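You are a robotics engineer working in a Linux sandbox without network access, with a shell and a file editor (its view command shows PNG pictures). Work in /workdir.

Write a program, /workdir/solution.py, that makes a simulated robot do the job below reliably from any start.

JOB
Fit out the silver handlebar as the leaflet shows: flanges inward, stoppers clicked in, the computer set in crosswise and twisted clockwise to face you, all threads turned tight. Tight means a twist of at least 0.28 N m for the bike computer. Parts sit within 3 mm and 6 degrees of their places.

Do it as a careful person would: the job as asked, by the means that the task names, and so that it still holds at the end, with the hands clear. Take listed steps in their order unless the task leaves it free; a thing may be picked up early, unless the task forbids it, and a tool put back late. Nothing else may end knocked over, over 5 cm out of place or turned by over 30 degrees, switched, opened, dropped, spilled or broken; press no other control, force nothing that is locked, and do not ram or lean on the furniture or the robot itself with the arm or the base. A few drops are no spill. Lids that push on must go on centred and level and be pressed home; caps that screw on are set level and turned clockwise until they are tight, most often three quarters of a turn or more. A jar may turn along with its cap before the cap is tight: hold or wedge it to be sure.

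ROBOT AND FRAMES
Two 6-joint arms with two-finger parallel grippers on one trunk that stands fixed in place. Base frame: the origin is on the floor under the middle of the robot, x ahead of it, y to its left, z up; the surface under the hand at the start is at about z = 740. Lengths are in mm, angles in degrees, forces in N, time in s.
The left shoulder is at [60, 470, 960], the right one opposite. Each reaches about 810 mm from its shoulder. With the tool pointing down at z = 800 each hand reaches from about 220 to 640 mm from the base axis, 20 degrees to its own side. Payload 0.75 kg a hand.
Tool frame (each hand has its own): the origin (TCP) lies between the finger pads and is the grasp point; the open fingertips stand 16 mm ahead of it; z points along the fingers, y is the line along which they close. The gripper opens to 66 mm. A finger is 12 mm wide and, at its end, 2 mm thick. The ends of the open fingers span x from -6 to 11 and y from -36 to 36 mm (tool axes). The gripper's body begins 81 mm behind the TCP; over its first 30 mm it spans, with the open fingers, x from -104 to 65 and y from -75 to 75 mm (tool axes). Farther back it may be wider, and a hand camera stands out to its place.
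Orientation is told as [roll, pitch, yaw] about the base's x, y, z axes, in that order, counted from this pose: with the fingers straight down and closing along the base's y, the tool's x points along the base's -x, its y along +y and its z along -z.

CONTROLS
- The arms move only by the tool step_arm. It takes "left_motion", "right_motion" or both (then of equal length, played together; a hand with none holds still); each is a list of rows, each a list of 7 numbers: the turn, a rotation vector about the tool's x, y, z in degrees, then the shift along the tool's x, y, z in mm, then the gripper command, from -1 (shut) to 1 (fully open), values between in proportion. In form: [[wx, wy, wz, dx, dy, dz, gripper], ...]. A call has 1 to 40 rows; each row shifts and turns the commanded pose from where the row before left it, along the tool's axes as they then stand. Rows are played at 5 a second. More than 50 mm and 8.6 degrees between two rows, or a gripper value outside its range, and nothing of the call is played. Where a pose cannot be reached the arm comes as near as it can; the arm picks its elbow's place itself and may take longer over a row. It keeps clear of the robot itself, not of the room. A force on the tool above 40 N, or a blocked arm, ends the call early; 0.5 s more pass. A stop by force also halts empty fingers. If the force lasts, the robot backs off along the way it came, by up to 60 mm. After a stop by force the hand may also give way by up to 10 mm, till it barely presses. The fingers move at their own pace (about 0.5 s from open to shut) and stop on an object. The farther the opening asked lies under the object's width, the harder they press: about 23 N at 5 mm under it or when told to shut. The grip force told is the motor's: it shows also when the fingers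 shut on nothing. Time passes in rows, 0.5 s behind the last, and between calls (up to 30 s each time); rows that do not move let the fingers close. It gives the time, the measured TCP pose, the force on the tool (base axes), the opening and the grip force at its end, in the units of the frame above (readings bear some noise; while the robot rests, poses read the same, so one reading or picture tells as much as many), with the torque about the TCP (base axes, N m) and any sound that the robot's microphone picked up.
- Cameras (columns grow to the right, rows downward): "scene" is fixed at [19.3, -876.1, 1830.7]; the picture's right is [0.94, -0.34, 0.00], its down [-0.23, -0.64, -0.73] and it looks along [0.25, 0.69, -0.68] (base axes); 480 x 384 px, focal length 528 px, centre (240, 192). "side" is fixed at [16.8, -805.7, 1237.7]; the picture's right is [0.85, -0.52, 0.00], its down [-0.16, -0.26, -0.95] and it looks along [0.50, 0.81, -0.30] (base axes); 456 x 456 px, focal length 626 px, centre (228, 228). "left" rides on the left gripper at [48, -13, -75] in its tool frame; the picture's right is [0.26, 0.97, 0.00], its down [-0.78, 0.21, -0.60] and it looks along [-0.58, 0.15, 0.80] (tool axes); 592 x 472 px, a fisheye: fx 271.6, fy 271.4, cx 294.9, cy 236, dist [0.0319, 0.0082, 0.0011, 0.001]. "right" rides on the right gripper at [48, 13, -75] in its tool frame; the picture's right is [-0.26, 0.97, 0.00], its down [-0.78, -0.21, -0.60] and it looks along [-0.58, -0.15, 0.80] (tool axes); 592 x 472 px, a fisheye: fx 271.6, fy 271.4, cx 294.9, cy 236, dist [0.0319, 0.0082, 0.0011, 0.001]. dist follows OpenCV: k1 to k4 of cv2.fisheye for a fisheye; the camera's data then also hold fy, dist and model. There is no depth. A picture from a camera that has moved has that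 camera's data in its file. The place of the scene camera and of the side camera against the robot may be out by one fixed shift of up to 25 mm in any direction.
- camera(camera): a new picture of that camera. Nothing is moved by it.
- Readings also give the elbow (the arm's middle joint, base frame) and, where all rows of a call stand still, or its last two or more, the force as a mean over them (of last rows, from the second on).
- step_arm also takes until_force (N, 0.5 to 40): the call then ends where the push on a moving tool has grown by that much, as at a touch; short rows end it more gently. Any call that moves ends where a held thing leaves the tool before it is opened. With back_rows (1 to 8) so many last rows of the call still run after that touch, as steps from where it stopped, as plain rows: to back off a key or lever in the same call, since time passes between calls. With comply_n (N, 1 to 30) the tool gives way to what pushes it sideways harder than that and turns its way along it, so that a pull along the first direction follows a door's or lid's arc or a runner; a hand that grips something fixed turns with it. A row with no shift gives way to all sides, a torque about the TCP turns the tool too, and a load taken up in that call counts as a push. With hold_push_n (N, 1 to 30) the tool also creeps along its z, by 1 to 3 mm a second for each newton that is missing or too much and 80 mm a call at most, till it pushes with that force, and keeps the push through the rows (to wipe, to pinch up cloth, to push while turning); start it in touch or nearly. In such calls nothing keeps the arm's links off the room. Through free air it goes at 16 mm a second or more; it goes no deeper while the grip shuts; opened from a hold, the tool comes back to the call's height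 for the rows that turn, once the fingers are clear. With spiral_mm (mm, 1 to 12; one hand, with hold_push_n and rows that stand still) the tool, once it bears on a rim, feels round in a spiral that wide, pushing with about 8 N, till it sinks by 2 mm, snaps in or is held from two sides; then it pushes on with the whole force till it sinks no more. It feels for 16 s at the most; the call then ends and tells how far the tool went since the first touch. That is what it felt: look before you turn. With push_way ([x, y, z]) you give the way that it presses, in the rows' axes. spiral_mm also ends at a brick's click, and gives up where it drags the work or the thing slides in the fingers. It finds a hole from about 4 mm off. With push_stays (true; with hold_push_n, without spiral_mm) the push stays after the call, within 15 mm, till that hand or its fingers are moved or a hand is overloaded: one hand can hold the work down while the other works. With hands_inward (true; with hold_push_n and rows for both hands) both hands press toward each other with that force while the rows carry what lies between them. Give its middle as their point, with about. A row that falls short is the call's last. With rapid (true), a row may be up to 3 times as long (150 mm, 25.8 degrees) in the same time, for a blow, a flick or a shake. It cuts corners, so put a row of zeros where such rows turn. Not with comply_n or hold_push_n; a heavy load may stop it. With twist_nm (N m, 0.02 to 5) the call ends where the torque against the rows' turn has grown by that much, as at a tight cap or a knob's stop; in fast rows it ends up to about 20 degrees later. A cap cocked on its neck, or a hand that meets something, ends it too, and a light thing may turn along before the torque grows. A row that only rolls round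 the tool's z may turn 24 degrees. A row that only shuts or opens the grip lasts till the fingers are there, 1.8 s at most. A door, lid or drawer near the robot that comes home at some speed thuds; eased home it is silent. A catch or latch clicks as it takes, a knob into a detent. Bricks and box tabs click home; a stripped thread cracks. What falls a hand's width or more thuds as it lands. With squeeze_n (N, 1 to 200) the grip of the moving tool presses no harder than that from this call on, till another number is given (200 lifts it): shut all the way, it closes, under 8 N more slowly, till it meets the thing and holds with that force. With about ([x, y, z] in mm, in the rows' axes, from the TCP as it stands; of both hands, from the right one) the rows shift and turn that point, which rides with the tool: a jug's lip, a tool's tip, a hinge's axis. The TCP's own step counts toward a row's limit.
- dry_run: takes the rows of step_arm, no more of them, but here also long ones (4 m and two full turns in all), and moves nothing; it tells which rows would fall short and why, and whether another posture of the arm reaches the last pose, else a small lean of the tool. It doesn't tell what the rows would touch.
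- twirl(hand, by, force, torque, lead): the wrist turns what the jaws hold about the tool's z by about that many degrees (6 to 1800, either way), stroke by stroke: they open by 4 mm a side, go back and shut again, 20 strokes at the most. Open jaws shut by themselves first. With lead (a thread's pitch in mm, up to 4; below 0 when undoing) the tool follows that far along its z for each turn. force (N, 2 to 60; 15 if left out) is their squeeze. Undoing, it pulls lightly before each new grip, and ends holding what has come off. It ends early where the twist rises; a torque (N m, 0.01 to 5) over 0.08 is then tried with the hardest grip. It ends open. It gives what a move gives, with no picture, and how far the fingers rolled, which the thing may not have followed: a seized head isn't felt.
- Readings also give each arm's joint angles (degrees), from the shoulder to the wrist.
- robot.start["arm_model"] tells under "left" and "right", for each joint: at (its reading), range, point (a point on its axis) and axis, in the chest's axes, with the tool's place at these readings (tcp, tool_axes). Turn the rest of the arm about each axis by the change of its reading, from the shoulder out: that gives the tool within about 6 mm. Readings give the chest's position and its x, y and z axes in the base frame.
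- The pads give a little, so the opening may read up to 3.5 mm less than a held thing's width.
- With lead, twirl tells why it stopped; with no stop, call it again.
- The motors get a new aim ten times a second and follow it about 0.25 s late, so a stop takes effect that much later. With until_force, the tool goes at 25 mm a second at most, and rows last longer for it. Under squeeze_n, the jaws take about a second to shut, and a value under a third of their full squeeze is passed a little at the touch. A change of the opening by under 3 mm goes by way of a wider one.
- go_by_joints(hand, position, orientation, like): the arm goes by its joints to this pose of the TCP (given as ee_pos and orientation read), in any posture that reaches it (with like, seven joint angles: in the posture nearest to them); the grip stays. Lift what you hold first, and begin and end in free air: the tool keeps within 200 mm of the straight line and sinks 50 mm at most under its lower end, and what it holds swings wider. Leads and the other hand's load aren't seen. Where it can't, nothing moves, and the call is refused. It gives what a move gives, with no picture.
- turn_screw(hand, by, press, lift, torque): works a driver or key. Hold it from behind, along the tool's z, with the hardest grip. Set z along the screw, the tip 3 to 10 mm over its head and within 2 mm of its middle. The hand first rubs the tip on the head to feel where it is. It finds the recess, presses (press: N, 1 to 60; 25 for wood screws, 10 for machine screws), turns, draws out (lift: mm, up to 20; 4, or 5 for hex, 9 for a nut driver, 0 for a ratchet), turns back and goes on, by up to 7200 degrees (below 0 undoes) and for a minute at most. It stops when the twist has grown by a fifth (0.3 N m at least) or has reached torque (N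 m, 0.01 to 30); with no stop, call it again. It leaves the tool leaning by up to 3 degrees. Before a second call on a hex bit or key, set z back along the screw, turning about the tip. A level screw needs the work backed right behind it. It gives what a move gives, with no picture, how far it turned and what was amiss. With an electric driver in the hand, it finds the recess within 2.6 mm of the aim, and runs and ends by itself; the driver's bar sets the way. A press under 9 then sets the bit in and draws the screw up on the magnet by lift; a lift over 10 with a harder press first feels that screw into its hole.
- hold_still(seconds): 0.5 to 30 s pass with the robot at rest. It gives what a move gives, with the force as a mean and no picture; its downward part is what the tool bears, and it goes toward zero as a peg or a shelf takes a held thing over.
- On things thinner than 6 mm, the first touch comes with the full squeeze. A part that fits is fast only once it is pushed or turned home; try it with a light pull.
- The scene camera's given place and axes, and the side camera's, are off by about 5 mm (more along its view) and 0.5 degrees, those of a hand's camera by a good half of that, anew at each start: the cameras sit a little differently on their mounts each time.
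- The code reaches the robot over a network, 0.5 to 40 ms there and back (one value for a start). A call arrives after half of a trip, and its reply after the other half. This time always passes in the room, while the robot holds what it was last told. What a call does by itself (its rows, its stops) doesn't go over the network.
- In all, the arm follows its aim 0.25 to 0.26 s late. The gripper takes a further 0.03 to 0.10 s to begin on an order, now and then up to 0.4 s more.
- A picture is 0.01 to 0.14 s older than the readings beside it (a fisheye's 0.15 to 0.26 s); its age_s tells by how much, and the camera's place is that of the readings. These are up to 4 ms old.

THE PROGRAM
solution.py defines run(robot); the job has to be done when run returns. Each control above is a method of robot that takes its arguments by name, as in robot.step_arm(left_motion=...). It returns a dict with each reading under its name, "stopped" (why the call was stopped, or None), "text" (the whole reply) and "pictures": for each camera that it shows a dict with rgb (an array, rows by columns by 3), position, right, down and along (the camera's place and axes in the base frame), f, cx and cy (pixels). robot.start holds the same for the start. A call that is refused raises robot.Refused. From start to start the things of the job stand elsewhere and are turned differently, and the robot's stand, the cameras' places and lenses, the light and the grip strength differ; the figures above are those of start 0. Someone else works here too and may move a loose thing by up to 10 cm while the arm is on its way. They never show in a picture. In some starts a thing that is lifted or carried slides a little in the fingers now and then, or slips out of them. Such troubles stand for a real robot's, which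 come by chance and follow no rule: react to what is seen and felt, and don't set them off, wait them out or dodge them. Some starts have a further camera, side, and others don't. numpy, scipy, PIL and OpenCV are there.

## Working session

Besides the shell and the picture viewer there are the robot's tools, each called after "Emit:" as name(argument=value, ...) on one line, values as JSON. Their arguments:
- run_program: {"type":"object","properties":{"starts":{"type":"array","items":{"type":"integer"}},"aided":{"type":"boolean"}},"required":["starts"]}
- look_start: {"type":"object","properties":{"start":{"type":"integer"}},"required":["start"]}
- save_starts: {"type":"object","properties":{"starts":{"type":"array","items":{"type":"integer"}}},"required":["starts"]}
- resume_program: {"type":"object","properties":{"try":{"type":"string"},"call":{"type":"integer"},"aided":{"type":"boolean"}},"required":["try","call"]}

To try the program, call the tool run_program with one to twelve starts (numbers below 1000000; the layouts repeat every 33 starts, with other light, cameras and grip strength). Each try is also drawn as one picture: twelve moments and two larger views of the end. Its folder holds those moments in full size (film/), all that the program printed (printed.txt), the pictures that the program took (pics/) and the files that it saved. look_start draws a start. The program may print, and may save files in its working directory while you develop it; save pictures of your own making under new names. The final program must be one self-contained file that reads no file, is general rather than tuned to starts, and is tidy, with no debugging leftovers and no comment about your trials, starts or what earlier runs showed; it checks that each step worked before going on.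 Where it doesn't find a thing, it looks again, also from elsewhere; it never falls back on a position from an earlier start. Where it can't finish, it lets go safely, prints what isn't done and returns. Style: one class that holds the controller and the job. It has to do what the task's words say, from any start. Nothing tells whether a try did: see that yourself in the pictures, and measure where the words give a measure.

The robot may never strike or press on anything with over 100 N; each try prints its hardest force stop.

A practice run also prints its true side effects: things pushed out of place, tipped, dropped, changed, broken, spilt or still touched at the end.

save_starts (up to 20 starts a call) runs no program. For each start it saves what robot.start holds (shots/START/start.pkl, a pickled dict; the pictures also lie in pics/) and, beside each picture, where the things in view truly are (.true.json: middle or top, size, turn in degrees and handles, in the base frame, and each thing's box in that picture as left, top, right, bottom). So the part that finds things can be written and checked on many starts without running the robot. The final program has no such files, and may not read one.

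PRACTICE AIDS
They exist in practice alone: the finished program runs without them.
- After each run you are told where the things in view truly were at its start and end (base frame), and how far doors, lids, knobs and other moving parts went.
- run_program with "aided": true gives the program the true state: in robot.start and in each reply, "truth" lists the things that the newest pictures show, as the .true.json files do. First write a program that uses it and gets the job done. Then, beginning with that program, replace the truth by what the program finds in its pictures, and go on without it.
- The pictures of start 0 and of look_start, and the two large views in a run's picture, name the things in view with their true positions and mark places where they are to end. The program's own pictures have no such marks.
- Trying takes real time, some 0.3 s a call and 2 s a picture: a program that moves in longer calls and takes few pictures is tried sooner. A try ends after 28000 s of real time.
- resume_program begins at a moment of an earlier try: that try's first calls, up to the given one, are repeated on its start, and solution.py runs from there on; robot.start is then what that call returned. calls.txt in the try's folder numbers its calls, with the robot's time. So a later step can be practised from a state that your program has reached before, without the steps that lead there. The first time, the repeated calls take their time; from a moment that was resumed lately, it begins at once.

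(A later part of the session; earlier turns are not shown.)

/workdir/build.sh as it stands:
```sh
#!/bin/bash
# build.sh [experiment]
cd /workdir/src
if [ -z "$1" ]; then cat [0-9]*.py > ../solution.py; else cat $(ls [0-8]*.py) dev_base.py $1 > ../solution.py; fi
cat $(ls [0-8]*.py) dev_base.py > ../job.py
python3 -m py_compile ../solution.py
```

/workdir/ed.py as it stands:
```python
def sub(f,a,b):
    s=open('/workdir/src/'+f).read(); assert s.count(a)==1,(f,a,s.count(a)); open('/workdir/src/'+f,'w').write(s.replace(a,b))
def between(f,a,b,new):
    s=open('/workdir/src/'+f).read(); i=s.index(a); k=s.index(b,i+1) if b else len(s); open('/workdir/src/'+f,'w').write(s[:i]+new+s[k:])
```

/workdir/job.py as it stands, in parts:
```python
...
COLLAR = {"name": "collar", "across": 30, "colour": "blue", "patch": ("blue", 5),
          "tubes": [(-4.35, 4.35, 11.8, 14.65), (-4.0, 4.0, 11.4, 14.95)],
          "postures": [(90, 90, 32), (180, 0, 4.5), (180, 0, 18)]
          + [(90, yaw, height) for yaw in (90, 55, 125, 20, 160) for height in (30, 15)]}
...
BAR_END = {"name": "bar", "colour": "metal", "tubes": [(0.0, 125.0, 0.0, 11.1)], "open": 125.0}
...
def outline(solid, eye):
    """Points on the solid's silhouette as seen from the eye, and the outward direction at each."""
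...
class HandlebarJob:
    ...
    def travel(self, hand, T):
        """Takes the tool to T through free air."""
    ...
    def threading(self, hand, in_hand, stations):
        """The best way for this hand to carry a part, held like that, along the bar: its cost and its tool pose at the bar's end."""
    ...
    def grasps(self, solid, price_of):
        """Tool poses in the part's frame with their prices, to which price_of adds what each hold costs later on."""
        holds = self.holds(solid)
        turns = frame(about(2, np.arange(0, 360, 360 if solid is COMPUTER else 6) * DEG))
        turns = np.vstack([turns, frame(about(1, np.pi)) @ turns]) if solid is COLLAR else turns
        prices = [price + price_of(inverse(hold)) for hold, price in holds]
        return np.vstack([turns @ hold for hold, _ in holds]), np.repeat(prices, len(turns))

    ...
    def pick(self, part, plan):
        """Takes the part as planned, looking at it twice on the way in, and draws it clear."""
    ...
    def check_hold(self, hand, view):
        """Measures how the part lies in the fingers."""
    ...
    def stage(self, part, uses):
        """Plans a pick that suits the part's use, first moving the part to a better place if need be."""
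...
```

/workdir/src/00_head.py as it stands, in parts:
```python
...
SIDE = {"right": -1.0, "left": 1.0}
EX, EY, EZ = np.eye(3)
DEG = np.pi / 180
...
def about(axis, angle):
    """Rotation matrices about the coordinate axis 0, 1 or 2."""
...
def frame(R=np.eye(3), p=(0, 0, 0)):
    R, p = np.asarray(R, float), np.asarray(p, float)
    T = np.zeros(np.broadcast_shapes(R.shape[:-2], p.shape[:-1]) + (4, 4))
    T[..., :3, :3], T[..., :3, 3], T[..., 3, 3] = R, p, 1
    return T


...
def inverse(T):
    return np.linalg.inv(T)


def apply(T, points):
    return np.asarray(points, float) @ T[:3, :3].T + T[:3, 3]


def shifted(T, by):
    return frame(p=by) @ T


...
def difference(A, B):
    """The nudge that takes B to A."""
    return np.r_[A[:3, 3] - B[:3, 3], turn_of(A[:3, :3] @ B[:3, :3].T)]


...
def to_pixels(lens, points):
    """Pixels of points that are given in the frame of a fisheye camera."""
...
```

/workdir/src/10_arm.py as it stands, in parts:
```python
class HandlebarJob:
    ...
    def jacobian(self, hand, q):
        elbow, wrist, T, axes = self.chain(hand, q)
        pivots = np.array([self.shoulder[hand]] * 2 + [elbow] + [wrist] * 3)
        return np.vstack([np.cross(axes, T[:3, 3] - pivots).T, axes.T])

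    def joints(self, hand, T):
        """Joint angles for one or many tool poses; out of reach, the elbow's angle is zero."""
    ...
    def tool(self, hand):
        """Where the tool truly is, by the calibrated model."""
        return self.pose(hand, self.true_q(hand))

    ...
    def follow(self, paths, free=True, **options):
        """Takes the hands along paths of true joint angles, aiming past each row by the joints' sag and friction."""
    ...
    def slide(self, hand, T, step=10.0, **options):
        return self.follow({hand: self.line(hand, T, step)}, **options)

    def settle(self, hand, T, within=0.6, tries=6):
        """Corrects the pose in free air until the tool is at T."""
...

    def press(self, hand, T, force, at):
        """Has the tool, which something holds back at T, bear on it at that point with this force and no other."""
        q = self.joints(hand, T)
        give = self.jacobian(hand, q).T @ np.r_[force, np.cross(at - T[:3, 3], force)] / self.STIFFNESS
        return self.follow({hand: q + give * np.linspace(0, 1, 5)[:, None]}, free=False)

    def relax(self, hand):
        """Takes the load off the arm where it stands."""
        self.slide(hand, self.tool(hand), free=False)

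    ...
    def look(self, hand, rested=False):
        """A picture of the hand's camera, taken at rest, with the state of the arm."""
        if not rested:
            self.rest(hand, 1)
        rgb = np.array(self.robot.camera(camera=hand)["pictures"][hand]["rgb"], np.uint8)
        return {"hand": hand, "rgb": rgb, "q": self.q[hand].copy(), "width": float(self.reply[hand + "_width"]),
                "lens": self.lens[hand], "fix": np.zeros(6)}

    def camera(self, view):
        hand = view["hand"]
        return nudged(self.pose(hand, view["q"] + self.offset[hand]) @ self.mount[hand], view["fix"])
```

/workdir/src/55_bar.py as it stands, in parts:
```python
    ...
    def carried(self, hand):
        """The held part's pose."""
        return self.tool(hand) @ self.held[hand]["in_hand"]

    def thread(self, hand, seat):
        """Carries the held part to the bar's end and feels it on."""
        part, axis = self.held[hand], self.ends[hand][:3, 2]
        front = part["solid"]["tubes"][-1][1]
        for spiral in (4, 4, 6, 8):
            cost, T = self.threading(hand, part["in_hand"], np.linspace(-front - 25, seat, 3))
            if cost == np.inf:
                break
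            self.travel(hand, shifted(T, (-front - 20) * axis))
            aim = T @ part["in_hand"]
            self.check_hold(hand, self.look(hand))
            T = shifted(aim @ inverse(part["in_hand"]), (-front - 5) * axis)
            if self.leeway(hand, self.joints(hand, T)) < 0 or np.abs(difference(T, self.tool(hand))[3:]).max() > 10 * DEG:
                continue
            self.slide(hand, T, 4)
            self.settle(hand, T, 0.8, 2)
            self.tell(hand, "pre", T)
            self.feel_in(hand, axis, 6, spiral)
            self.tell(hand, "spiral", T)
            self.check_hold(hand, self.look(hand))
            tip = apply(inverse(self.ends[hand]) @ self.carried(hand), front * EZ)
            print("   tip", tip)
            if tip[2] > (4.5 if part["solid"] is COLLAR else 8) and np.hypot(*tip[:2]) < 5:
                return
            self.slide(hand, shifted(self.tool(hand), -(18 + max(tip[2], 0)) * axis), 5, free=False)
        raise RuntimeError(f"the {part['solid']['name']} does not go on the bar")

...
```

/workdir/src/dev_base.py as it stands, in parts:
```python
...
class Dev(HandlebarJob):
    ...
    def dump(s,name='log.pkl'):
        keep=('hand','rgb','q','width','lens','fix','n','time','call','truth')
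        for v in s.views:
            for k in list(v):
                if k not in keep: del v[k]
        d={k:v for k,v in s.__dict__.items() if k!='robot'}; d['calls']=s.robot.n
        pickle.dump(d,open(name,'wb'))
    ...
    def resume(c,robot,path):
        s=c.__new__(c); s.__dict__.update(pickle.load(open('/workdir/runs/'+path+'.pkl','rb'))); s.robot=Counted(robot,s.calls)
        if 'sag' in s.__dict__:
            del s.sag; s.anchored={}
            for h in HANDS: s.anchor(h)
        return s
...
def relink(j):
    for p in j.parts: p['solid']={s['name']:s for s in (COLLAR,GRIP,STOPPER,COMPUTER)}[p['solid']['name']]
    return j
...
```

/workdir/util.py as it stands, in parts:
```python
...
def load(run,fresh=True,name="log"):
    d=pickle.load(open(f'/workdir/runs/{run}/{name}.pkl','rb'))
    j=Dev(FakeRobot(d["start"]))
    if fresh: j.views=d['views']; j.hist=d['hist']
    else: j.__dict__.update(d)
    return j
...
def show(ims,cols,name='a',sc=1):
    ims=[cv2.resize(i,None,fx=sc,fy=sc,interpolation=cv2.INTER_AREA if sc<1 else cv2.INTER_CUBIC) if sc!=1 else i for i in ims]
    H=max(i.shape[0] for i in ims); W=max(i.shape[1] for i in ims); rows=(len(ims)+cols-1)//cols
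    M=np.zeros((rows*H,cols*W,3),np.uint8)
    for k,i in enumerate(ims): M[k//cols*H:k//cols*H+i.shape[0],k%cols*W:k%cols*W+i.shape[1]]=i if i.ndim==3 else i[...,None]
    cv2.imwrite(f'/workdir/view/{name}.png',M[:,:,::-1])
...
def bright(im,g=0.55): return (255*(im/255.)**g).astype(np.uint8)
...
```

```bash
cd /workdir && cut -c1-130 runs/030_start26/printed.txt | grep -v STOPPED | head -190
```

```text
  at #58 [ 0.78 -0.15  0.05 -0.14 -0.21 -0.32] F [-3.1, -2.5, 0.8] w 45.8
  pre #67 [ 0.79 -0.13  0.28 -0.04 -0.21  0.04] F [-1.5, -0.7, -0.6] w 29.4
  spiral #68 [-3.9  12.16 10.05 -0.63  0.95 -2.65] F [-3.9, -8.3, 2.4] w 29.3
   tip [3.63 7.56 4.94]
  pre #77 [-1.64  1.71 -1.84 -0.1   0.05  0.01] F [3.9, 1.3, -1.7] w 29.3
  spiral #78 [ 5.26 55.44  0.87 -0.81 -0.53 -1.29] F [-0.3, -3.5, -2.4] w 29.2
   tip [ 0.61  1.36 47.85]
  stroke -35.8 #81 [ 0.48  4.15 -0.14 -0.2  -0.21  0.3 ] F [-0.9, -3.8, -1.1] w 29.2
  stroke 0.0 #82 [ 0.51 -2.54 -0.09 -0.4   0.24  0.11] F [-10.5, -11.3, 6.8] w 29.3
  stroke 0.0 #83 [-0.13 -2.36  0.14 -0.49  0.14  0.37] F [-8.3, -11.2, 8.9] w 29.3
  gap 7.0 0.94285715
  stroke 0.0 #94 [ 0.27 -2.1  -1.22 -0.08  0.17 -0.3 ] F [-4.3, -3.0, 0.1] w 27.7
  press 7 -1.9  #95 [-0.    0.    0.    0.01  0.08 -0.02] F [-1.6, -7.8, -4.6] w 27.6
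  gap 0.9 0.8512452
Fitted the right inner collar.
MARK step1 call 100 t 160.1
  at #109 [ 0.28 -0.75  0.04 -0.08 -0.06 -0.22] F [-1.8, -1.2, -0.3] w 45.7
  pre #118 [-1.1  -0.13 -0.95 -0.05  0.41  0.13] F [2.6, 1.5, -2.2] w 29.2
  spiral #119 [ 2.7  28.06  1.34 -1.18 -0.04 -0.79] F [-0.4, -1.0, -1.5] w 29.2
   tip [-0.07  0.44 22.83]
  stroke -83.5 #122 [ -1.41 -15.34  -0.36  -1.02   0.82  -1.23] F [-13.3, -9.2, 8.1] w 29.2
  unjam #123 [ 0.64 13.46  0.91  1.02 -1.    0.89] F [3.1, -6.2, -6.4] w 29.6
  stroke -67.4 #124 [ 0.38 -2.21 -0.53  0.27 -0.04 -0.19] F [-5.2, -2.9, 2.1] w 29.3
  stroke -51.5 #125 [ -1.28 -16.5   -0.14  -0.98   1.16  -0.9 ] F [-16.9, -11.0, 8.8] w 29.3
  unjam #126 [ 0.06  9.45  0.51  0.97 -0.26  0.32] F [0.7, -8.0, -8.9] w 29.3
  stroke -13.7 #127 [ 0.11 -3.22 -0.44 -0.34  0.07 -0.49] F [-6.3, -4.8, 1.9] w 29.3
  stroke 0.0 #128 [-0.34 -2.59 -0.31 -0.22  0.34 -0.43] F [-4.9, -3.8, 1.0] w 29.3
  stroke 0.0 #129 [-0.09 -2.23 -0.13 -0.03  0.24 -0.22] F [4.5, 2.0, 1.5] w 29.3
  press 7 -0.6  #130 [ 0.01 -0.08  0.19  0.36 -0.16 -0.09] F [-2.7, -8.6, -4.4] w 29.3
  gap -0.1 0.8742394
Fitted the right grip.
MARK step2 call 135 t 208.9
  at #142 [-0.08 -0.22 -0.6   0.06  0.04  0.13] F [-2.8, -1.9, 2.4] w 46.5
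  pre #152 [-0.09 -0.38 -0.11 -0.14 -0.04 -0.22] F [5.1, 0.7, -0.8] w 29.0
  spiral #153 [ 0.27 12.13  6.27 -1.23 -1.77 -3.21] F [0.0, -8.7, 0.0] w 29.2
   tip [0.33 4.26 3.33]
  pre #162 [-2.69  2.86 -1.65 -0.06  0.57  0.33] F [5.7, -0.4, -0.6] w 29.4
  spiral #163 [ 1.35 10.33 -1.01 -1.61  1.2  -1.37] F [0.9, 0.1, -0.7] w 29.4
   tip [-0.66 -5.99 -2.64]
  pre #175 [ 0.3  -0.37 -0.48  0.02 -0.11 -0.05] F [-2.2, -0.7, -0.5] w 29.0
  spiral #176 [ 0.88  6.67  8.63 -2.21  4.18 -2.7 ] F [-7.4, -9.0, 0.2] w 29.0
   tip [0.47 8.26 0.75]
Trouble: the collar does not go on the bar.
  at #235 [-0.12  0.92 -0.11 -0.02 -0.02  0.15] F [2.0, 2.3, -2.5] w 45.8
  pre #244 [-0.52  0.57  0.04 -0.04  0.06  0.11] F [2.7, 0.2, -1.3] w 29.3
  spiral #245 [ 1.13 12.13  0.44 -0.62  0.33 -1.24] F [-0.1, -0.4, -0.4] w 29.3
   tip [-0.28  0.54  6.91]
  gap 3.0 0.990099
  press 7 -0.5  #258 [ 0.04 -0.01 -0.03  0.19 -0.23  0.31] F [-2.5, -5.7, -4.2] w 29.3
  gap 1.4 0.90951604
Fitted the right outer collar.
MARK step3 call 263 t 436.2
  at #271 [ 0.86 -0.   -0.15 -0.22  0.06 -0.4 ] F [0.6, 0.2, 1.3] w 46.1
  pre #281 [ 0.2  -0.8   0.76 -0.01 -0.16  0.02] F [-0.3, -0.8, 1.3] w 28.7
  spiral #282 [ 2.6  22.31  1.11  0.01  0.05 -0.41] F [-0.5, 0.7, 1.1] w 28.7
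   tip [-0.27  1.16 17.37]
  press 12 -1.5  #285 [ 0.09 -0.    0.11 -0.35 -0.78  0.27] F [-2.3, -13.5, -1.6] w 28.6
  press 18 -1.5  #286 [ 0.1  -0.01 -0.   -0.06 -0.45  0.24] F [-1.6, -17.1, -3.4] w 28.6
  press 25 -1.1  #287 [ 0.13 -0.02  0.   -0.06 -0.39  0.32] F [0.1, 1.0, -0.2] w 28.6
  gap 0.4 0.875
  press 12 0.1  #298 [-0.14  0.01 -0.09  0.2  -0.02 -0.31] F [-0.1, -12.9, 0.3] w 28.5
  press 18 0.0  #299 [-0.14  0.01 -0.09  0.2  -0.02 -0.31] F [-2.5, -18.2, -1.0] w 28.5
  press 25 -0.1 heard: pop #300 [-0.03  0.    0.01 -0.01  0.12 -0.07] F [-1.5, -1.1, -0.1] w 28.5
  gap 4.8 0.7756584
  stroke 0.0 #311 [-0.4  -3.58  0.08  0.19  0.09 -0.34] F [3.5, -1.7, 0.7] w 28.5
  press 12 -0.8 heard: snap #312 [-0.02 -0.01 -0.18  0.39  0.09 -0.04] F [-4.0, -12.3, -0.3] w 28.5
  gap -0.9 0.71428573
Fitted the right stopper.
MARK step4 call 317 t 514.7
  at #334 [-0.55  0.62 -0.56  0.1  -0.04  0.5 ] F [-3.7, 0.4, 2.3] w 46.0
  pre #342 [-0.2   0.4  -0.26  0.15  0.08  0.3 ] F [1.7, 1.0, -0.9] w 29.0
  spiral #343 [ 0.82 -9.74 -1.24  0.36 -0.02  2.4 ] F [-1.0, -1.1, -2.6] w 29.0
   tip [-0.46  0.78  2.95]
  pre #352 [-0.   -0.53  0.02 -0.18 -0.15 -0.34] F [5.1, -1.1, -1.1] w 29.0
  spiral #353 [  7.33 -73.18   0.89   0.64   0.12   0.41] F [-6.7, 3.4, -2.1] w 29.2
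   tip [-0.45  1.1  67.  ]
  stroke -16.7 #356 [ 0.89 -7.46 -0.36  0.1  -0.   -0.02] F [-4.8, 2.3, 0.7] w 29.2
  stroke 0.0 #357 [ 0.31 -1.2  -0.04  0.55  0.2   0.41] F [-10.0, 7.7, 4.3] w 29.2
  gap 4.0 0.7739999
  stroke 0.0 #368 [-0.03  1.44  0.34  0.08 -0.09  0.63] F [-4.4, 2.3, -0.6] w 28.5
  press 7 -0.7  #369 [-0.06 -0.01  0.01  0.08 -0.09  0.33] F [-0.5, 6.1, -5.4] w 28.5
  gap 0.9 0.9330367
Fitted the left inner collar.
MARK step5 call 374 t 610.9
  at #382 [-0.2  -0.38 -0.12  0.03  0.02 -0.16] F [0.3, -1.4, -2.6] w 46.4
  pre #391 [ 0.56 -0.1   0.32  0.03 -0.01  0.16] F [3.9, 0.5, -1.9] w 29.6
  spiral #392 [ -2.71 -19.14   1.     1.21  -0.55   3.05] F [0.2, -0.8, 0.0] w 29.6
   tip [ 0.32  1.94 13.55]
  stroke -92.7 #395 [-1.86 15.52 -2.02  0.81  0.51  0.86] F [-5.6, 5.1, 0.7] w 29.6
  unjam #396 [ 0.78 -0.95  0.29  0.01 -0.   -0.46] F [-2.4, 10.9, -1.1] w 29.6
  stroke -89.5 #397 [-1.81 17.24 -0.63  0.61  0.48  0.76] F [-8.5, 6.6, 4.5] w 29.6
  unjam #398 [ 0.04  0.    0.71  0.1   0.01 -0.16] F [-5.6, 12.2, 0.0] w 29.6
  press 7 -106.7  #399 [-0.03 -0.   -0.01 -0.03  0.19  0.05] F [-3.0, 6.5, -0.2] w 29.6
  gap 107.6 0.9921875
  stroke -90.2 #409 [-2.1  17.78  0.12  0.4   0.65  1.  ] F [-14.2, 6.9, 5.1] w 29.1
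  unjam #410 [-0.17 -0.87  0.34  0.14 -0.08 -0.26] F [-0.2, 10.7, -1.5] w 29.1
  press 7 -95.8  #411 [ 0.17  0.04 -0.21 -0.51 -0.49 -0.5 ] F [1.7, 2.5, -2.8] w 29.1
  gap 97.7 0.8921022
  stroke -80.5 #421 [-1.96 17.37  0.05  0.67  0.59  0.87] F [-11.3, 6.7, 4.1] w 29.0
  unjam #422 [  0.94 -11.53   0.7   -0.17  -0.34  -0.77] F [1.5, 8.4, -9.3] w 28.9
  stroke -68.5 #423 [-0.23  6.81 -0.26  0.21  0.09  0.35] F [-7.7, 3.1, 1.3] w 28.9
  stroke -57.3 #424 [-0.35  0.04 -0.07  0.07  0.06  0.05] F [-4.8, 1.4, -0.2] w 28.9
  stroke -12.3 #425 [-0.51  3.78 -0.58  0.2  -0.15  0.21] F [-3.5, 2.9, 0.5] w 28.9
  stroke 0.0 #426 [ 0.05  1.34  0.24  0.07 -0.18  0.21] F [-4.7, 2.6, 0.2] w 28.9
  press 7 -1.3  #427 [ 0.03 -0.   -0.05  0.15 -0.07  0.09] F [-2.5, 6.8, -8.0] w 28.9
  gap 0.8 0.92083883
Fitted the left grip.
MARK step6 call 432 t 694.4
  at #442 [ 0.75 -0.7  -0.62 -0.06  0.02 -0.02] F [3.7, -3.2, -2.6] w 45.9
  pre #451 [-0.26  0.8  -0.01 -0.03  0.14 -0.01] F [4.3, 0.1, -1.9] w 29.2
  spiral #452 [  1.26 -13.78   0.87   0.72   0.04   1.04] F [-1.1, -0.1, -2.8] w 29.2
   tip [-0.    0.7   8.95]
  gap 1.8 0.813763
  press 7 -1.9  #465 [ 0.01  0.    0.    0.   -0.01 -0.04] F [-2.8, 6.8, -0.6] w 28.9
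  gap 1.5 0.8347307
Fitted the left outer collar.
MARK step7 call 470 t 747.6
  at #479 [-0.45  0.3   0.03 -0.1   0.19 -0.23] F [1.5, 0.8, -2.4] w 45.4
  pre #489 [-0.42  0.95 -0.75  0.17  0.01 -0.15] F [-3.8, -1.2, 0.5] w 28.3
  spiral #490 [  2.   -21.98   1.46   0.78  -0.14   0.27] F [1.1, -1.1, -0.7] w 28.3
   tip [ 0.24  1.76 16.8 ]
  press 12 -2.1  #493 [-0.05 -0.   -0.06 -0.11 -0.13  0.1 ] F [-0.1, 14.4, 2.5] w 28.3
  press 18 -2.0  #494 [-0.16 -0.02 -0.16 -0.34 -0.05  0.34] F [-0.5, 18.7, 3.4] w 28.3
  press 25 -1.3  #495 [-0.19 -0.02 -0.35 -0.76  0.06  0.41] F [1.2, -1.2, 0.0] w 28.3
  gap 1.9 0.7755102
  press 12 -0.4 heard: snap #506 [-0.1  -0.01  0.02  0.04  0.03  0.22] F [0.0, 11.4, -0.2] w 28.6
  gap -0.4 0.79591835
Fitted the left stopper.
MARK step8 call 511 t 812.3
  at #526 [ 0.75  0.29 -0.24 -0.15 -0.02  0.25] F [1.7, 0.4, -1.2] w 61.9
MARK held call 529 t 839.4
  over 16 #534 [-0.2   0.03 -0.16  0.17 -0.25 -0.14] F [9.4, -4.1, -1.8] w 45.3
  over 16 #543 [ 0.4  -0.97  2.83 -0.33  0.24  0.15] F [-0.3, 0.4, -0.2] w 45.3
  over 16 #552 [ 1.27 -0.36  0.53 -0.37 -0.19  0.29] F [-4.8, 1.9, 0.4] w 45.4
  read 90.5 [-1.23  0.04  0.14] [ 0.11 -0.05] 1.0 ([618.0, 35.0, 888.0], 1.0, 0)
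MARK set call 559 t 869.1
  pushed left -75 #572 [-0.65  3.5  -1.17  0.31  0.61  0.31] F [-8.3, 7.4, 0.3] w 0.0
  read 26.0 [-1.12  0.02 -0.12] [ 0.13 -0.08] 1.0 ([618.0, 35.0, 887.0], -64.0, 0)
  pushed left -28 #585 [ 3.86  5.52  0.34  0.09 -0.02  0.72] F [-8.0, 6.0, 0.5] w 0.0
  read 21.4 [-1.14 -0.09 -0.13] [0.24 0.03] 1.0 ([618.0, 35.0, 887.0], -68.0, 0)
  pushed left -23 #599 [2.41 6.53 0.19 0.54 0.68 0.23] F [-8.5, 5.6, -0.8] w 0.0
  read 21.3 [-1.25 -0.14 -0.12] [0.18 0.04] 1.0 ([618.0, 35.0, 887.0], -68.0, 0)
  pushed left -23 #613 [2.97 6.24 0.21 0.13 0.1  0.45] F [-7.7, 6.6, 0.4] w 0.1
  read 21.3 [-1.25 -0.23 -0.07] [0.16 0.04] 1.0 ([618.0, 35.0, 887.0], -69.0, 0)
  pushed left -23 #626 [ 3.06  6.34 -0.17  0.05  0.03  0.65] F [-8.4, 6.3, 0.6] w 0.3
  read 21.3 [-1.25 -0.18 -0.2 ] [0.23 0.02] 1.0 ([618.0, 35.0, 887.0], -69.0, 0)
  pushed left -23 #640 [ 2.08  6.83 -0.98  0.41  0.37  0.65] F [-9.7, 7.7, 1.5] w 0.0
  read 20.7 [-1.24 -0.12 -0.26] [ 0.31 -0.07] 1.0 ([618.0, 35.0, 887.0], -69.0, 0)
Trouble: the computer does not turn in the mount.
  pushed left -23 #694 [2.89 6.12 0.02 0.48 0.43 0.56] F [-8.0, 7.0, -0.7] w 0.0
  read 20.5 [-1.18 -0.1  -0.18] [0.25 0.03] 1.0 ([618.0, 35.0, 887.0], -69.0, 0)
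  pushed left -23 #709 [ 2.89  6.21 -0.38  0.58  0.62  0.59] F [-8.5, 7.3, -0.6] w 0.0
  read 20.2 [-1.28 -0.21 -0.11] [ 0.19 -0.03] 1.0 ([618.0, 35.0, 887.0], -70.0, 0)
  pushed left -22 #724 [ 2.08  6.22 -0.38  0.52  0.26  0.39] F [-9.3, 9.4, 0.2] w 0.0
  read 19.7 [-1.34 -0.23 -0.1 ] [0.22 0.01] 1.0 ([618.0, 35.0, 887.0], -70.0, 0)
  pushed left -22 #736 [3.17 5.53 0.42 0.25 0.11 0.33] F [-9.6, 7.9, 0.8] w 0.0
  read 19.4 [-1.01 -0.11 -0.15] [ 0.24 -0.  ] 1.0 ([618.0, 35.0, 887.0], -70.0, 0)
  pushed left -21 #749 [2.28 6.14 1.01 0.22 0.29 0.39] F [-9.4, 8.3, 0.9] w 0.0
  read 20.0 [-1.1  -0.09 -0.22] [ 0.24 -0.04] 1.0 ([618.0, 35.0, 887.0], -70.0, 0)
  pushed left -22 #763 [ 2.58  6.35 -0.3  -0.    0.38  0.58] F [-8.6, 6.0, -0.1] w 0.2
  read 19.6 [-1.23 -0.16 -0.16] [ 0.22 -0.04] 1.0 ([618.0, 35.0, 887.0], -70.0, 0)
Trouble: the computer does not turn in the mount.
  pushed left -22 #820 [ 1.97  6.23 -0.18  0.24  0.11  0.52] F [-8.4, 6.8, 0.6] w 0.1
  read 19.6 [-1.18 -0.32 -0.06] [ 0.2  -0.05] 1.0 ([618.0, 35.0, 887.0], -70.0, 0)
  pushed left -22 #833 [ 3.68  5.72  0.03  0.69 -0.08  0.04] F [-10.1, 7.4, 0.5] w 0.0
  read 19.5 [-1.11 -0.12 -0.07] [0.21 0.01] 1.0 ([618.0, 35.0, 887.0], -70.0, 0)
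  pushed left -22 #848 [2.78 6.03 0.41 0.29 0.35 0.49] F [-8.6, 5.6, 0.2] w 0.3
  read 19.5 [-1.16 -0.05 -0.2 ] [0.22 0.02] 1.0 ([618.0, 35.0, 887.0], -70.0, 0)
  pushed left -21 #863 [ 3.56  5.42  0.24  0.19 -0.13  0.56] F [-9.1, 5.8, 0.5] w 0.2
  read 19.5 [-1.62 -0.18 -0.22] [ 0.26 -0.05] 1.0 ([618.0, 35.0, 887.0], -70.0, 0)
  pushed left -21 #878 [ 2.41  6.52 -0.41  0.72  0.64  0.17] F [-7.2, 5.0, -0.4] w 0.0
  read 19.3 [-1.27 -0.15 -0.1 ] [ 0.15 -0.01] 1.0 ([618.0, 35.0, 887.0], -70.0, 0)
  pushed left -21 #893 [ 3.15  5.72  0.46  0.01 -0.1   1.01] F [-8.6, 4.8, -0.1] w 0.0
  read 19.5 [-1.14 -0.11 -0.12] [ 0.17 -0.02] 1.0 ([618.0, 35.0, 887.0], -70.0, 0)
Trouble: the computer does not turn in the mount.
  pushed left -21 #950 [2.87 6.12 0.04 0.29 0.06 0.59] F [-8.3, 6.7, 0.1] w 0.2
  read 19.3 [-1.3  -0.18 -0.21] [ 0.25 -0.02] 1.0 ([618.0, 35.0, 887.0], -71.0, 0)
  pushed left -21 #965 [ 3.57  5.66  0.1  -0.11  0.07  0.32] F [-7.9, 6.3, 0.8] w 0.1
  read 19.1 [-1.42  0.01 -0.29] [ 0.27 -0.02] 1.0 ([618.0, 35.0, 887.0], -71.0, 0)
  pushed left -21 #979 [3.17 5.62 0.33 0.33 0.3  0.65] F [-7.7, 5.6, -0.5] w 0.2
  read 19.2 [-1.06 -0.17  0.03] [0.1  0.04] 1.0 ([618.0, 35.0, 887.0], -71.0, 0)
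  pushed left -21 #992 [ 2.68  6.11 -0.28  0.64  0.27  0.36] F [-7.5, 5.6, -0.3] w 0.0
  read 18.2 [-1.37  0.   -0.32] [ 0.36 -0.06] 1.0 ([618.0, 35.0, 887.0], -72.0, 0)
  pushed left -20 #1006 [2.18 5.92 0.53 0.39 0.24 0.52] F [-8.4, 6.4, 0.0] w 0.5
  read 18.3 [-1.2   0.   -0.15] [ 0.2  -0.01] 1.0 ([618.0, 35.0, 887.0], -72.0, 0)
  pushed left -20 #1021 [ 2.87  5.85 -0.3   0.13  0.1   0.26] F [-8.5, 5.5, 0.1] w 0.2
  read 18.2 [-1.19 -0.3  -0.08] [ 0.21 -0.05] 1.0 ([618.0, 35.0, 887.0], -72.0, 0)
Trouble: the computer does not turn in the mount.
  pushed left -20 #1077 [ 3.17  5.94 -0.08  0.23 -0.01  0.29] F [-8.5, 6.1, 0.5] w 0.0
  read 18.2 [-1.2  -0.3  -0.19] [0.24 0.02] 1.0 ([618.0, 35.0, 887.0], -72.0, 0)
```

View /workdir/runs/030_start22/film.png

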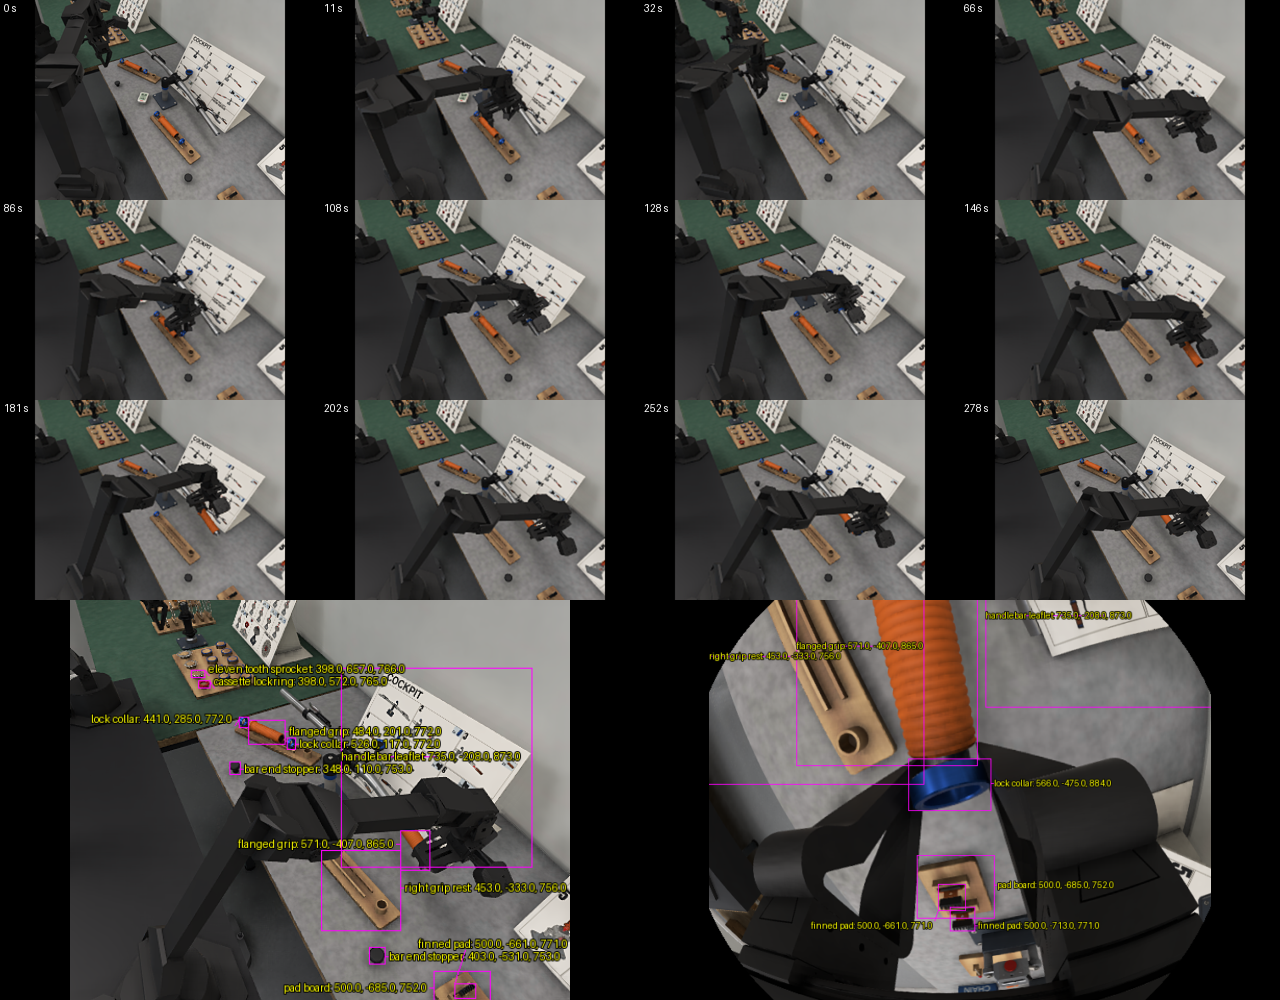

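```bash
cd /workdir && grep STOPPED runs/030_start26/printed.txt | cut -c1-170 | awk '{$1="";print}' | grep -v "it sank" ; python3 - <<'E'
from util import *
j=load('030_start26')
for r,a,q in j.hist:
    s=[l for l in r['text'].splitlines() if 'heard' in l]
    if s: print(r['time_s'],s,(r['stopped'] or '')[:60])
E
grep -E "^(28[0-9]|29[89]|30[01]|49[0-6]) " runs/030_start26/calls.txt | tr '\n' ';'
```

```text
 287 stopped in row 6 (right hand): the arm was blocked; the commanded pose is now the measured one
 300 stopped in row 6 (right hand): the arm was blocked; the commanded pose is now the measured one
 495 stopped in row 6 (left hand): the arm was blocked; the commanded pose is now the measured one
475.8 ['heard: snap'] stopped in row 3 (right hand): it sank and bears again, or i
498.1 ['heard: pop'] stopped in row 6 (right hand): the arm was blocked; the comm
510.5 ['heard: snap'] 
789.1 ['heard: snap'] stopped in row 3 (left hand): it sank and bears again, or is
805.8 ['heard: pop'] 
807.4 ['heard: snap'] 
280 471.1 s step_arm;281 471.8 s step_arm;282 475.8 s step_arm;283 476.5 s step_arm;284 476.6 s camera;285 478.4 s step_arm;286 480.2 s step_arm;287 482.4 s step_arm;288 483.1 s step_arm;289 484.5 s step_arm;298 494.3 s step_arm;299 495.9 s step_arm;300 498.1 s step_arm;301 498.8 s step_arm;490 789.1 s step_arm;491 789.8 s step_arm;492 789.9 s camera;493 791.8 s step_arm;494 793.3 s step_arm;495 795.5 s step_arm;496 796.2 s step_arm;
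```

```bash
cd /workdir && cat > /tmp/p.py <<'E'
import sys; sys.path.insert(0,'/workdir')
from ed import *
between('10_arm.py','    def press(','    def relax(','''    def loaded(self, hand, T, force, at):
        """The joint angles to aim at for a tool, held back at T, to bear at that point with this force and no other."""
        q = self.joints(hand, T)
        return q + self.jacobian(hand, q).T @ np.r_[force, np.cross(at - T[:3, 3], force)] / self.STIFFNESS

    def press(self, hand, T, force, at):
        return self.follow({hand: [self.loaded(hand, T, force * share, at) for share in np.linspace(0, 1, 5)]}, free=False)

''')
sub('55_bar.py','    def thread(self','''    def offered(self, hand, lined_up, tilt, rise, depth, off=0):
        """The tool pose that holds the part nose down by that tilt, its front so high over the bar's middle and so far in."""
        part = self.held[hand]
        front = frame(p=-part["solid"]["tubes"][-1][1] * EZ)
        return self.ends[hand] @ frame(about(0, tilt * DEG), (off, rise, depth)) @ front @ inverse(self.ends[hand]) @ lined_up @ inverse(part["in_hand"])

    def hook_on(self, hand, lined_up, off=(0, 0)):
        stages = np.array([(10, 2.5, -5, 0, 0), (10, 2.5, 0, 0, 0), (10, 2.5, 0.3, 2.5, 0), (10, 0, 2, 3, 2.5), (5, 0, 4, 3, 1.5), (0, 0, 6, 3, 0)])
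        path = []
        for a, b in zip(stages[:-1], stages[1:]):
            for tilt, rise, depth, push, down in np.linspace(a, b, 5)[1:]:
                T = self.offered(hand, lined_up, tilt, rise + off[1], depth, off[0])
                path.append(self.loaded(hand, T, push * self.ends[hand][:3, 2] - down * EZ, self.ends[hand][:3, 3]))
        self.follow({hand: path}, free=False)

    def thread(self''')
E
python3 /tmp/p.py
cat > src/quiet.py <<'E'
import builtins
def print(*a,**k):
    with open('dbg.txt','a') as f: builtins.print(*a,file=f,**k)
    if a and str(a[0]).startswith(('Trouble','Giving','The hands','!')): builtins.print(*a)
E
cat src/quiet.py > src/full.py; cat >> src/full.py <<'E'
def run(robot):
    j=Dev(robot)
    try: j.run()
    finally: j.dump()
E
cat > src/e14.py <<'E'
def run(robot):
    j=relink(Dev.resume(robot,'030_start22/step2'))
    try: body(j)
    finally: j.dump()
def body(j):
    h='right'; solid=COLLAR; seat=6.2; front=4.0; axis=j.ends[h][:3,2]
    part=sorted((p for p in j.parts if p['solid'] is solid and 'seat' not in p),key=lambda p:-SIDE[h]*p['pose'][1,3])[0]
    st=np.linspace(-30,seat,3); uses={h:j.grasps(solid,lambda ih:j.threading(h,ih,st)[0])}
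    j.pick(part,j.stage(part,uses))
    for off in [(0,0),(1.5,0),(-1.5,0),(0,1.5),(0,-1.5),(0,0),(2.5,1),(-2.5,1),(0,3)]:
        c,T=j.threading(h,part['in_hand'],st); L=T@part['in_hand']
        j.travel(h,j.offered(h,L,10,2.5,-20)); j.check_hold(h,j.look(h))
        T=j.offered(h,L,10,2.5+off[1],-6,off[0]); j.slide(h,T,4); j.settle(h,T,.7,4); e=difference(j.tool(h),T)[:3]@j.ends[h][:3,:3]
        ih=part['in_hand'].copy()
        j.hook_on(h,L,off); j.check_hold(h,j.look(h)); P=inverse(j.ends[h])@j.carried(h); tip=apply(P,front*EZ)
        print(off,e.round(1),'tip',tip.round(1),'ax',(P[:2,2]/DEG).round(1),'slid',(difference(part['in_hand'],ih)*np.repeat([1,1/DEG],3)).round(0),j.reply[h+'_force'])
        j.relax(h); j.slide(h,shifted(j.tool(h),-(18+max(tip[2],0))*axis),5,free=False)
E
./build.sh e14.py
```

```text
(no output)
```

Emit:
resume_program(try="030_start22", call=123, aided=true)

```text
start 22: the program crashed; ended at 181 s after 1 calls; force stops 0; side effects: none; picture: runs/031_start22/film.png
truly, at the start (base frame, mm): lock collar middle [441.0, 285.0, 772.0], turned -154.0 degrees; lock collar middle [526.0, 117.0, 772.0], turned 27.0 degrees; flanged grip middle [484.0, 201.0, 772.0], turned 22.0 degrees; lock collar middle [437.0, -203.0, 772.0], turned -174.0 degrees; lock collar middle [461.0, -389.0, 772.0], turned 7.0 degrees; flanged grip middle [449.0, -296.0, 772.0], turned 3.0 degrees; bar end stopper middle [348.0, 110.0, 753.0], turned -38.0 degrees; bar end stopper middle [403.0, -531.0, 753.0], turned -138.0 degrees; bike computer middle [432.0, -57.0, 750.0], turned -41.0 degrees; left grip rest middle [501.0, 168.0, 756.0], turned -63.0 degrees; right grip rest middle [454.0, -333.0, 756.0], turned -83.0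 degrees
truly, at the end (base frame, mm): lock collar middle [441.0, 285.0, 772.0], turned -154.0 degrees; lock collar middle [526.0, 117.0, 772.0], turned 27.0 degrees; flanged grip middle [484.0, 201.0, 772.0], turned 22.0 degrees; lock collar middle [424.0, -205.0, 772.0], turned -174.0 degrees; lock collar middle [571.0, -407.0, 865.0], turned -6.0 degrees; flanged grip middle [557.0, -533.0, 757.0], turned 166.0 degrees; bar end stopper middle [348.0, 110.0, 753.0], turned -38.0 degrees; bar end stopper middle [403.0, -531.0, 753.0], turned -138.0 degrees; bike computer middle [432.0, -57.0, 750.0], turned -41.0 degrees; right grip rest middle [437.0, -335.0, 756.0], turned -84.0 degrees; finned pad middle [500.0, -661.0, 771.0], turned -90.0 degrees; cassette lockring middle [398.0, 572.0, 765.0], turned -90.0 degrees; pad board middle [500.0, -685.0, 752.0], turned -90.0 degrees; eleven tooth sprocket middle [398.0, 657.0, 766.0], turned -90.0 degrees; handlebar leaflet middle [735.0, -208.0, 873.0], turned -82.0 degrees; finned pad middle [500.0, -713.0, 771.0], turned -90.0 degrees
Traceback (most recent call last):
  File "solution.py", line 1666, in run
    try: body(j)
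         ~~~~^^^
  File "solution.py", line 1672, in body
    j.pick(part,j.stage(part,uses))
    ~~~~~~^^^^^^^^^^^^^^^^^^^^^^^^^
  File "solution.py", line 1089, in pick
    self.travel(hand, shifted(part["pose"] @ plan["grasp"], 70 * way))
    ~~~~~~~~~~~^^^^^^^^^^^^^^^^^^^^^^^^^^^^^^^^^^^^^^^^^^^^^^^^^^^^^^^
  File "solution.py", line 884, in travel
    raise RuntimeError(f"the {hand} hand was stopped on its way")
RuntimeError: the right hand was stopped on its way
```

```bash
cd /workdir && sed -i "s/    j=relink(Dev.resume(robot,'030_start22\/step2'))/    j=Dev(robot); j.get_bearings(); j.mark('cal'); j.sight_end('right'); j.mark('end')/" src/e14.py && ./build.sh e14.py
```

```text
(no output)
```

Emit:
run_program(starts=[22,26], aided=true)

```text
start 22: the program ran to its end; ended at 221 s after 170 calls; force stops 0; side effects: hb outer right is still touched; picture: runs/032_start22/film.png
truly, at the start (base frame, mm): lock collar middle [441.0, 285.0, 772.0], turned -154.0 degrees; lock collar middle [526.0, 117.0, 772.0], turned 27.0 degrees; flanged grip middle [484.0, 201.0, 772.0], turned 22.0 degrees; lock collar middle [437.0, -203.0, 772.0], turned -174.0 degrees; lock collar middle [461.0, -389.0, 772.0], turned 7.0 degrees; flanged grip middle [449.0, -296.0, 772.0], turned 3.0 degrees; bar end stopper middle [348.0, 110.0, 753.0], turned -38.0 degrees; bar end stopper middle [403.0, -531.0, 753.0], turned -138.0 degrees; bike computer middle [432.0, -57.0, 750.0], turned -41.0 degrees; left grip rest middle [501.0, 168.0, 756.0], turned -63.0 degrees; right grip rest middle [454.0, -333.0, 756.0], turned -83.0 degrees
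truly, at the end (base frame, mm): lock collar middle [441.0, 285.0, 772.0], turned -154.0 degrees; lock collar middle [526.0, 117.0, 772.0], turned 27.0 degrees; flanged grip middle [484.0, 201.0, 772.0], turned 22.0 degrees; lock collar middle [437.0, -203.0, 772.0], turned 6.0 degrees; lock collar middle [562.0, -497.0, 864.0], turned 5.0 degrees; flanged grip middle [449.0, -296.0, 772.0], turned 8.0 degrees; bar end stopper middle [348.0, 110.0, 753.0], turned -38.0 degrees; bar end stopper middle [403.0, -531.0, 753.0], turned -138.0 degrees; bike computer middle [432.0, -57.0, 750.0], turned -41.0 degrees; finned pad middle [500.0, -661.0, 771.0], turned -90.0 degrees; pad board middle [500.0, -685.0, 752.0], turned -90.0 degrees; right grip rest middle [454.0, -333.0, 756.0], turned -83.0 degrees; finned pad middle [500.0, -713.0, 771.0], turned -90.0 degrees; cassette lockring middle [398.0, 572.0, 765.0], turned -90.0 degrees; eleven tooth sprocket middle [398.0, 657.0, 766.0], turned -90.0 degrees; handlebar leaflet middle [735.0, -208.0, 873.0], turned -82.0 degrees
MARK cal call 41 t 36.4
MARK end call 50 t 63.8
  at #57 [ 0.34 -0.16  0.22  0.01  0.07 -0.  ] F [-0.5, -0.5, 1.4] w 46.0
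(0, 0) [-1.5 -0.2  0.1] tip [ 0.1  0.7 10.9] ax [0.8 3.8] slid [-1.  0. -1. -0.  4. -0.] [4.1, -2.0, 0.1]
(1.5, 0) [ 0.5 -0.   0. ] tip [0.4 1.4 7.1] ax [-0.1  5.1] slid [-0.  0. -1.  0.  5.  0.] [7.0, -3.7, -3.9]
(-1.5, 0) [ 0.1 -0.1  0.4] tip [ 0.2  1.8 15.9] ax [0.5 2.8] slid [-1.  0. -4.  0.  3.  0.] [8.3, 0.0, -4.7]
(0, 1.5) [ 2.  -3.2  3.4] tip [ 0.1  1.4 15.7] ax [0.5 3.4] slid [ 0. -0. -0.  0.  3.  0.] [7.3, 0.0, -3.6]
(0, -1.5) [0.2 0.7 0.4] tip [ 0.2  1.  14.8] ax [1.  0.8] slid [-1. -0.  0.  0.  0.  0.] [5.7, 0.6, 1.0]
(0, 0) [ 0.2 -0.2 -0.3] tip [ 0.3  1.2 17.7] ax [1.1 0.9] slid [-0.  0.  0. -0.  0. -0.] [5.3, 1.7, -2.0]
(2.5, 1) [-0.4  0.4 -0.7] tip [0.3 1.2 5.1] ax [ 0.7 -0. ] slid [-1. -0.  1. -0. -0. -1.] [7.8, -2.2, -3.6]
(-2.5, 1) [0.2 0.2 0.2] tip [0.  0.8 2.8] ax [ 2.6 15.8] slid [-1.  0. -1. -0. 16. -1.] [4.7, -2.9, -2.0]
(0, 3) [-0.4 -0.4 -0.4] tip [-0.2  1.8 13.3] ax [0.7 0.2] slid [ 0.  0. -1.  0. -0.  0.] [9.8, 0.7, -2.7]

start 26: the program ran to its end; ended at 239 s after 169 calls; force stops 0; side effects: hb outer right is still touched; picture: runs/032_start26/film.png
truly, at the start (base frame, mm): lock collar middle [467.0, 419.0, 772.0], turned 178.0 degrees; lock collar middle [464.0, 231.0, 772.0], turned -1.0 degrees; flanged grip middle [465.0, 324.0, 772.0], turned -5.0 degrees; lock collar middle [499.0, -66.0, 772.0], turned 177.0 degrees; lock collar middle [494.0, -254.0, 772.0], turned -1.0 degrees; flanged grip middle [496.0, -161.0, 772.0], turned -6.0 degrees; bar end stopper middle [332.0, 417.0, 753.0], turned -170.0 degrees; bar end stopper middle [332.0, -190.0, 753.0], turned 13.0 degrees; bike computer middle [317.0, 81.0, 750.0], turned -43.0 degrees; right grip rest middle [496.0, -198.0, 756.0],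 turned -91.0 degrees; left grip rest middle [465.0, 287.0, 756.0], turned -91.0 degrees
truly, at the end (base frame, mm): lock collar middle [467.0, 419.0, 772.0], turned 178.0 degrees; lock collar middle [464.0, 231.0, 772.0], turned -1.0 degrees; flanged grip middle [465.0, 324.0, 772.0], turned -5.0 degrees; lock collar middle [503.0, -66.0, 772.0], turned -4.0 degrees; lock collar middle [510.0, -342.0, 866.0], turned 174.0 degrees; flanged grip middle [500.0, -160.0, 772.0], turned 178.0 degrees; bar end stopper middle [332.0, 417.0, 753.0], turned -170.0 degrees; bar end stopper middle [332.0, -190.0, 753.0], turned 13.0 degrees; bike computer middle [317.0, 81.0, 750.0], turned -43.0 degrees; right grip rest middle [499.0, -197.0, 756.0], turned -92.0 degrees; finned pad middle [450.0, -511.0, 771.0], turned -90.0 degrees; pad board middle [450.0, -535.0, 752.0], turned -90.0 degrees; finned pad middle [450.0, -563.0, 771.0], turned -90.0 degrees; cassette lockring middle [348.0, 722.0, 765.0], turned -90.0 degrees; brake leaflet middle [729.0, -670.0, 873.0], turned -90.0 degrees; left grip rest middle [465.0, 287.0, 756.0], turned -91.0 degrees
MARK cal call 41 t 37.8
MARK end call 50 t 67.6
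  at #57 [-0.6   0.67  0.06 -0.06  0.25 -0.17] F [-2.6, -1.1, 2.1] w 46.0
(0, 0) [ 0.7  0.5 -0.6] tip [-0.2 -6.   2.1] ax [ -0.3 -17. ] slid [ -9.   0.   5.  -0. -18.   1.] [7.0, 0.1, -1.5]
(1.5, 0) [-1.6  0.3 -3.2] tip [ 0.5  3.2 11.5] ax [0.1 0.8] slid [0. 0. 0. 0. 0. 0.] [4.8, -6.6, 0.5]
(-1.5, 0) [-0.7 -0.3 -1.7] tip [ 0.1 -1.   1. ] ax [  1.2 -33.5] slid [ -8.  -0.  -2.   1. -36.  -1.] [5.2, 0.0, 0.1]
(0, 1.5) [-0.2  0.3  0. ] tip [0.6 3.8 0.3] ax [ -2.5 -10.7] slid [  5.   1.  -4.  -3. -11.   0.] [-4.0, -2.5, -0.6]
(0, -1.5) [-0.3 -0.4 -0.7] tip [-0.2 -4.  -0.6] ax [-0.1  8.4] slid [-0. -0. -0. -1. -9. -0.] [-6.0, -4.8, -0.9]
(0, 0) [-0.2 -0.4 -0.5] tip [ 1.8 -3.4  1.2] ax [-0.7 11.7] slid [  1.   0.  -1.  -0. -12.   0.] [-5.8, -4.7, 0.5]
(2.5, 1) [-0.  -0.2 -0.2] tip [1.5 0.9 8.6] ax [-0.6  1.2] slid [ 0.  0. -0.  0. -1.  0.] [3.5, -0.9, -0.2]
(-2.5, 1) [0.7 0.2 1.4] tip [-1.9 -2.2 -2.3] ax [-1.4  9.7] slid [  0.  -0.  -0.   0. -10.   0.] [-2.6, -5.9, -0.5]
(0, 3) [0.5 0.3 0.1] tip [1.6 1.1 9.2] ax [0.1 1. ] slid [ 0. -0. -0.  0. -1.  0.] [3.3, -1.1, -1.5]
```

```bash
cd /workdir && cat > t18.py <<'E'
from util import *
j=load(sys.argv[1],fresh=False); h='right'; ims=[]
for k in map(int,sys.argv[2:]):
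    v=j.views[k]; im=bright(v['rgb'],.7); im=cv2.resize(im[100:420,130:470],None,fx=1.3,fy=1.3,interpolation=cv2.INTER_CUBIC)
    L=inverse(j.camera(v))@j.ends[h]; P,N=outline(BAR_END,inverse(L)[:3,3]); px=(to_pixels(v['lens'],apply(L,P))-[130,100]+.5)*1.3-.5
    for p in px: cv2.circle(im,(int(p[0]*8),int(p[1]*8)),6,(0,255,0),-1,cv2.LINE_AA,3)
    t=[t for t in v['truth'] if t['name']=='lock collar' and t['centre'][2]>800]
    cv2.putText(im,'%d %s'%(k,t[0]['centre'] if t else ''),(2,12),0,.45,(255,255,0),1); ims.append(im)
show(ims,3); print(j.ends[h][:3,3],j.ends[h][:3,2],[ (n[0],round(float(n[3]),2)) for n in j.notes[-24:]])
E
python3 t18.py 032_start26 22 25 26 27 28 30
```

```text
[ 517.56 -324.12  864.82] [ 0.11  0.99 -0.  ] [('stopper', 0.99), ('stopper', 1.0), ('computer', 1.0), ('bar', 0.82), ('collar', 1.0), ('collar', 1.0), ('collar', 0.99), ('collar', 0.51), ('collar', 0.61), ('collar', 0.32), ('collar', 0.33), ('collar', 0.38), ('collar', 0.64), ('collar', 0.94), ('collar', 0.92), ('collar', 0.93), ('collar', 0.95), ('collar', 0.79), ('collar', 0.99), ('collar', 0.72), ('collar', 0.91), ('collar', 0.94), ('collar', 0.94), ('collar', 0.65)]
```

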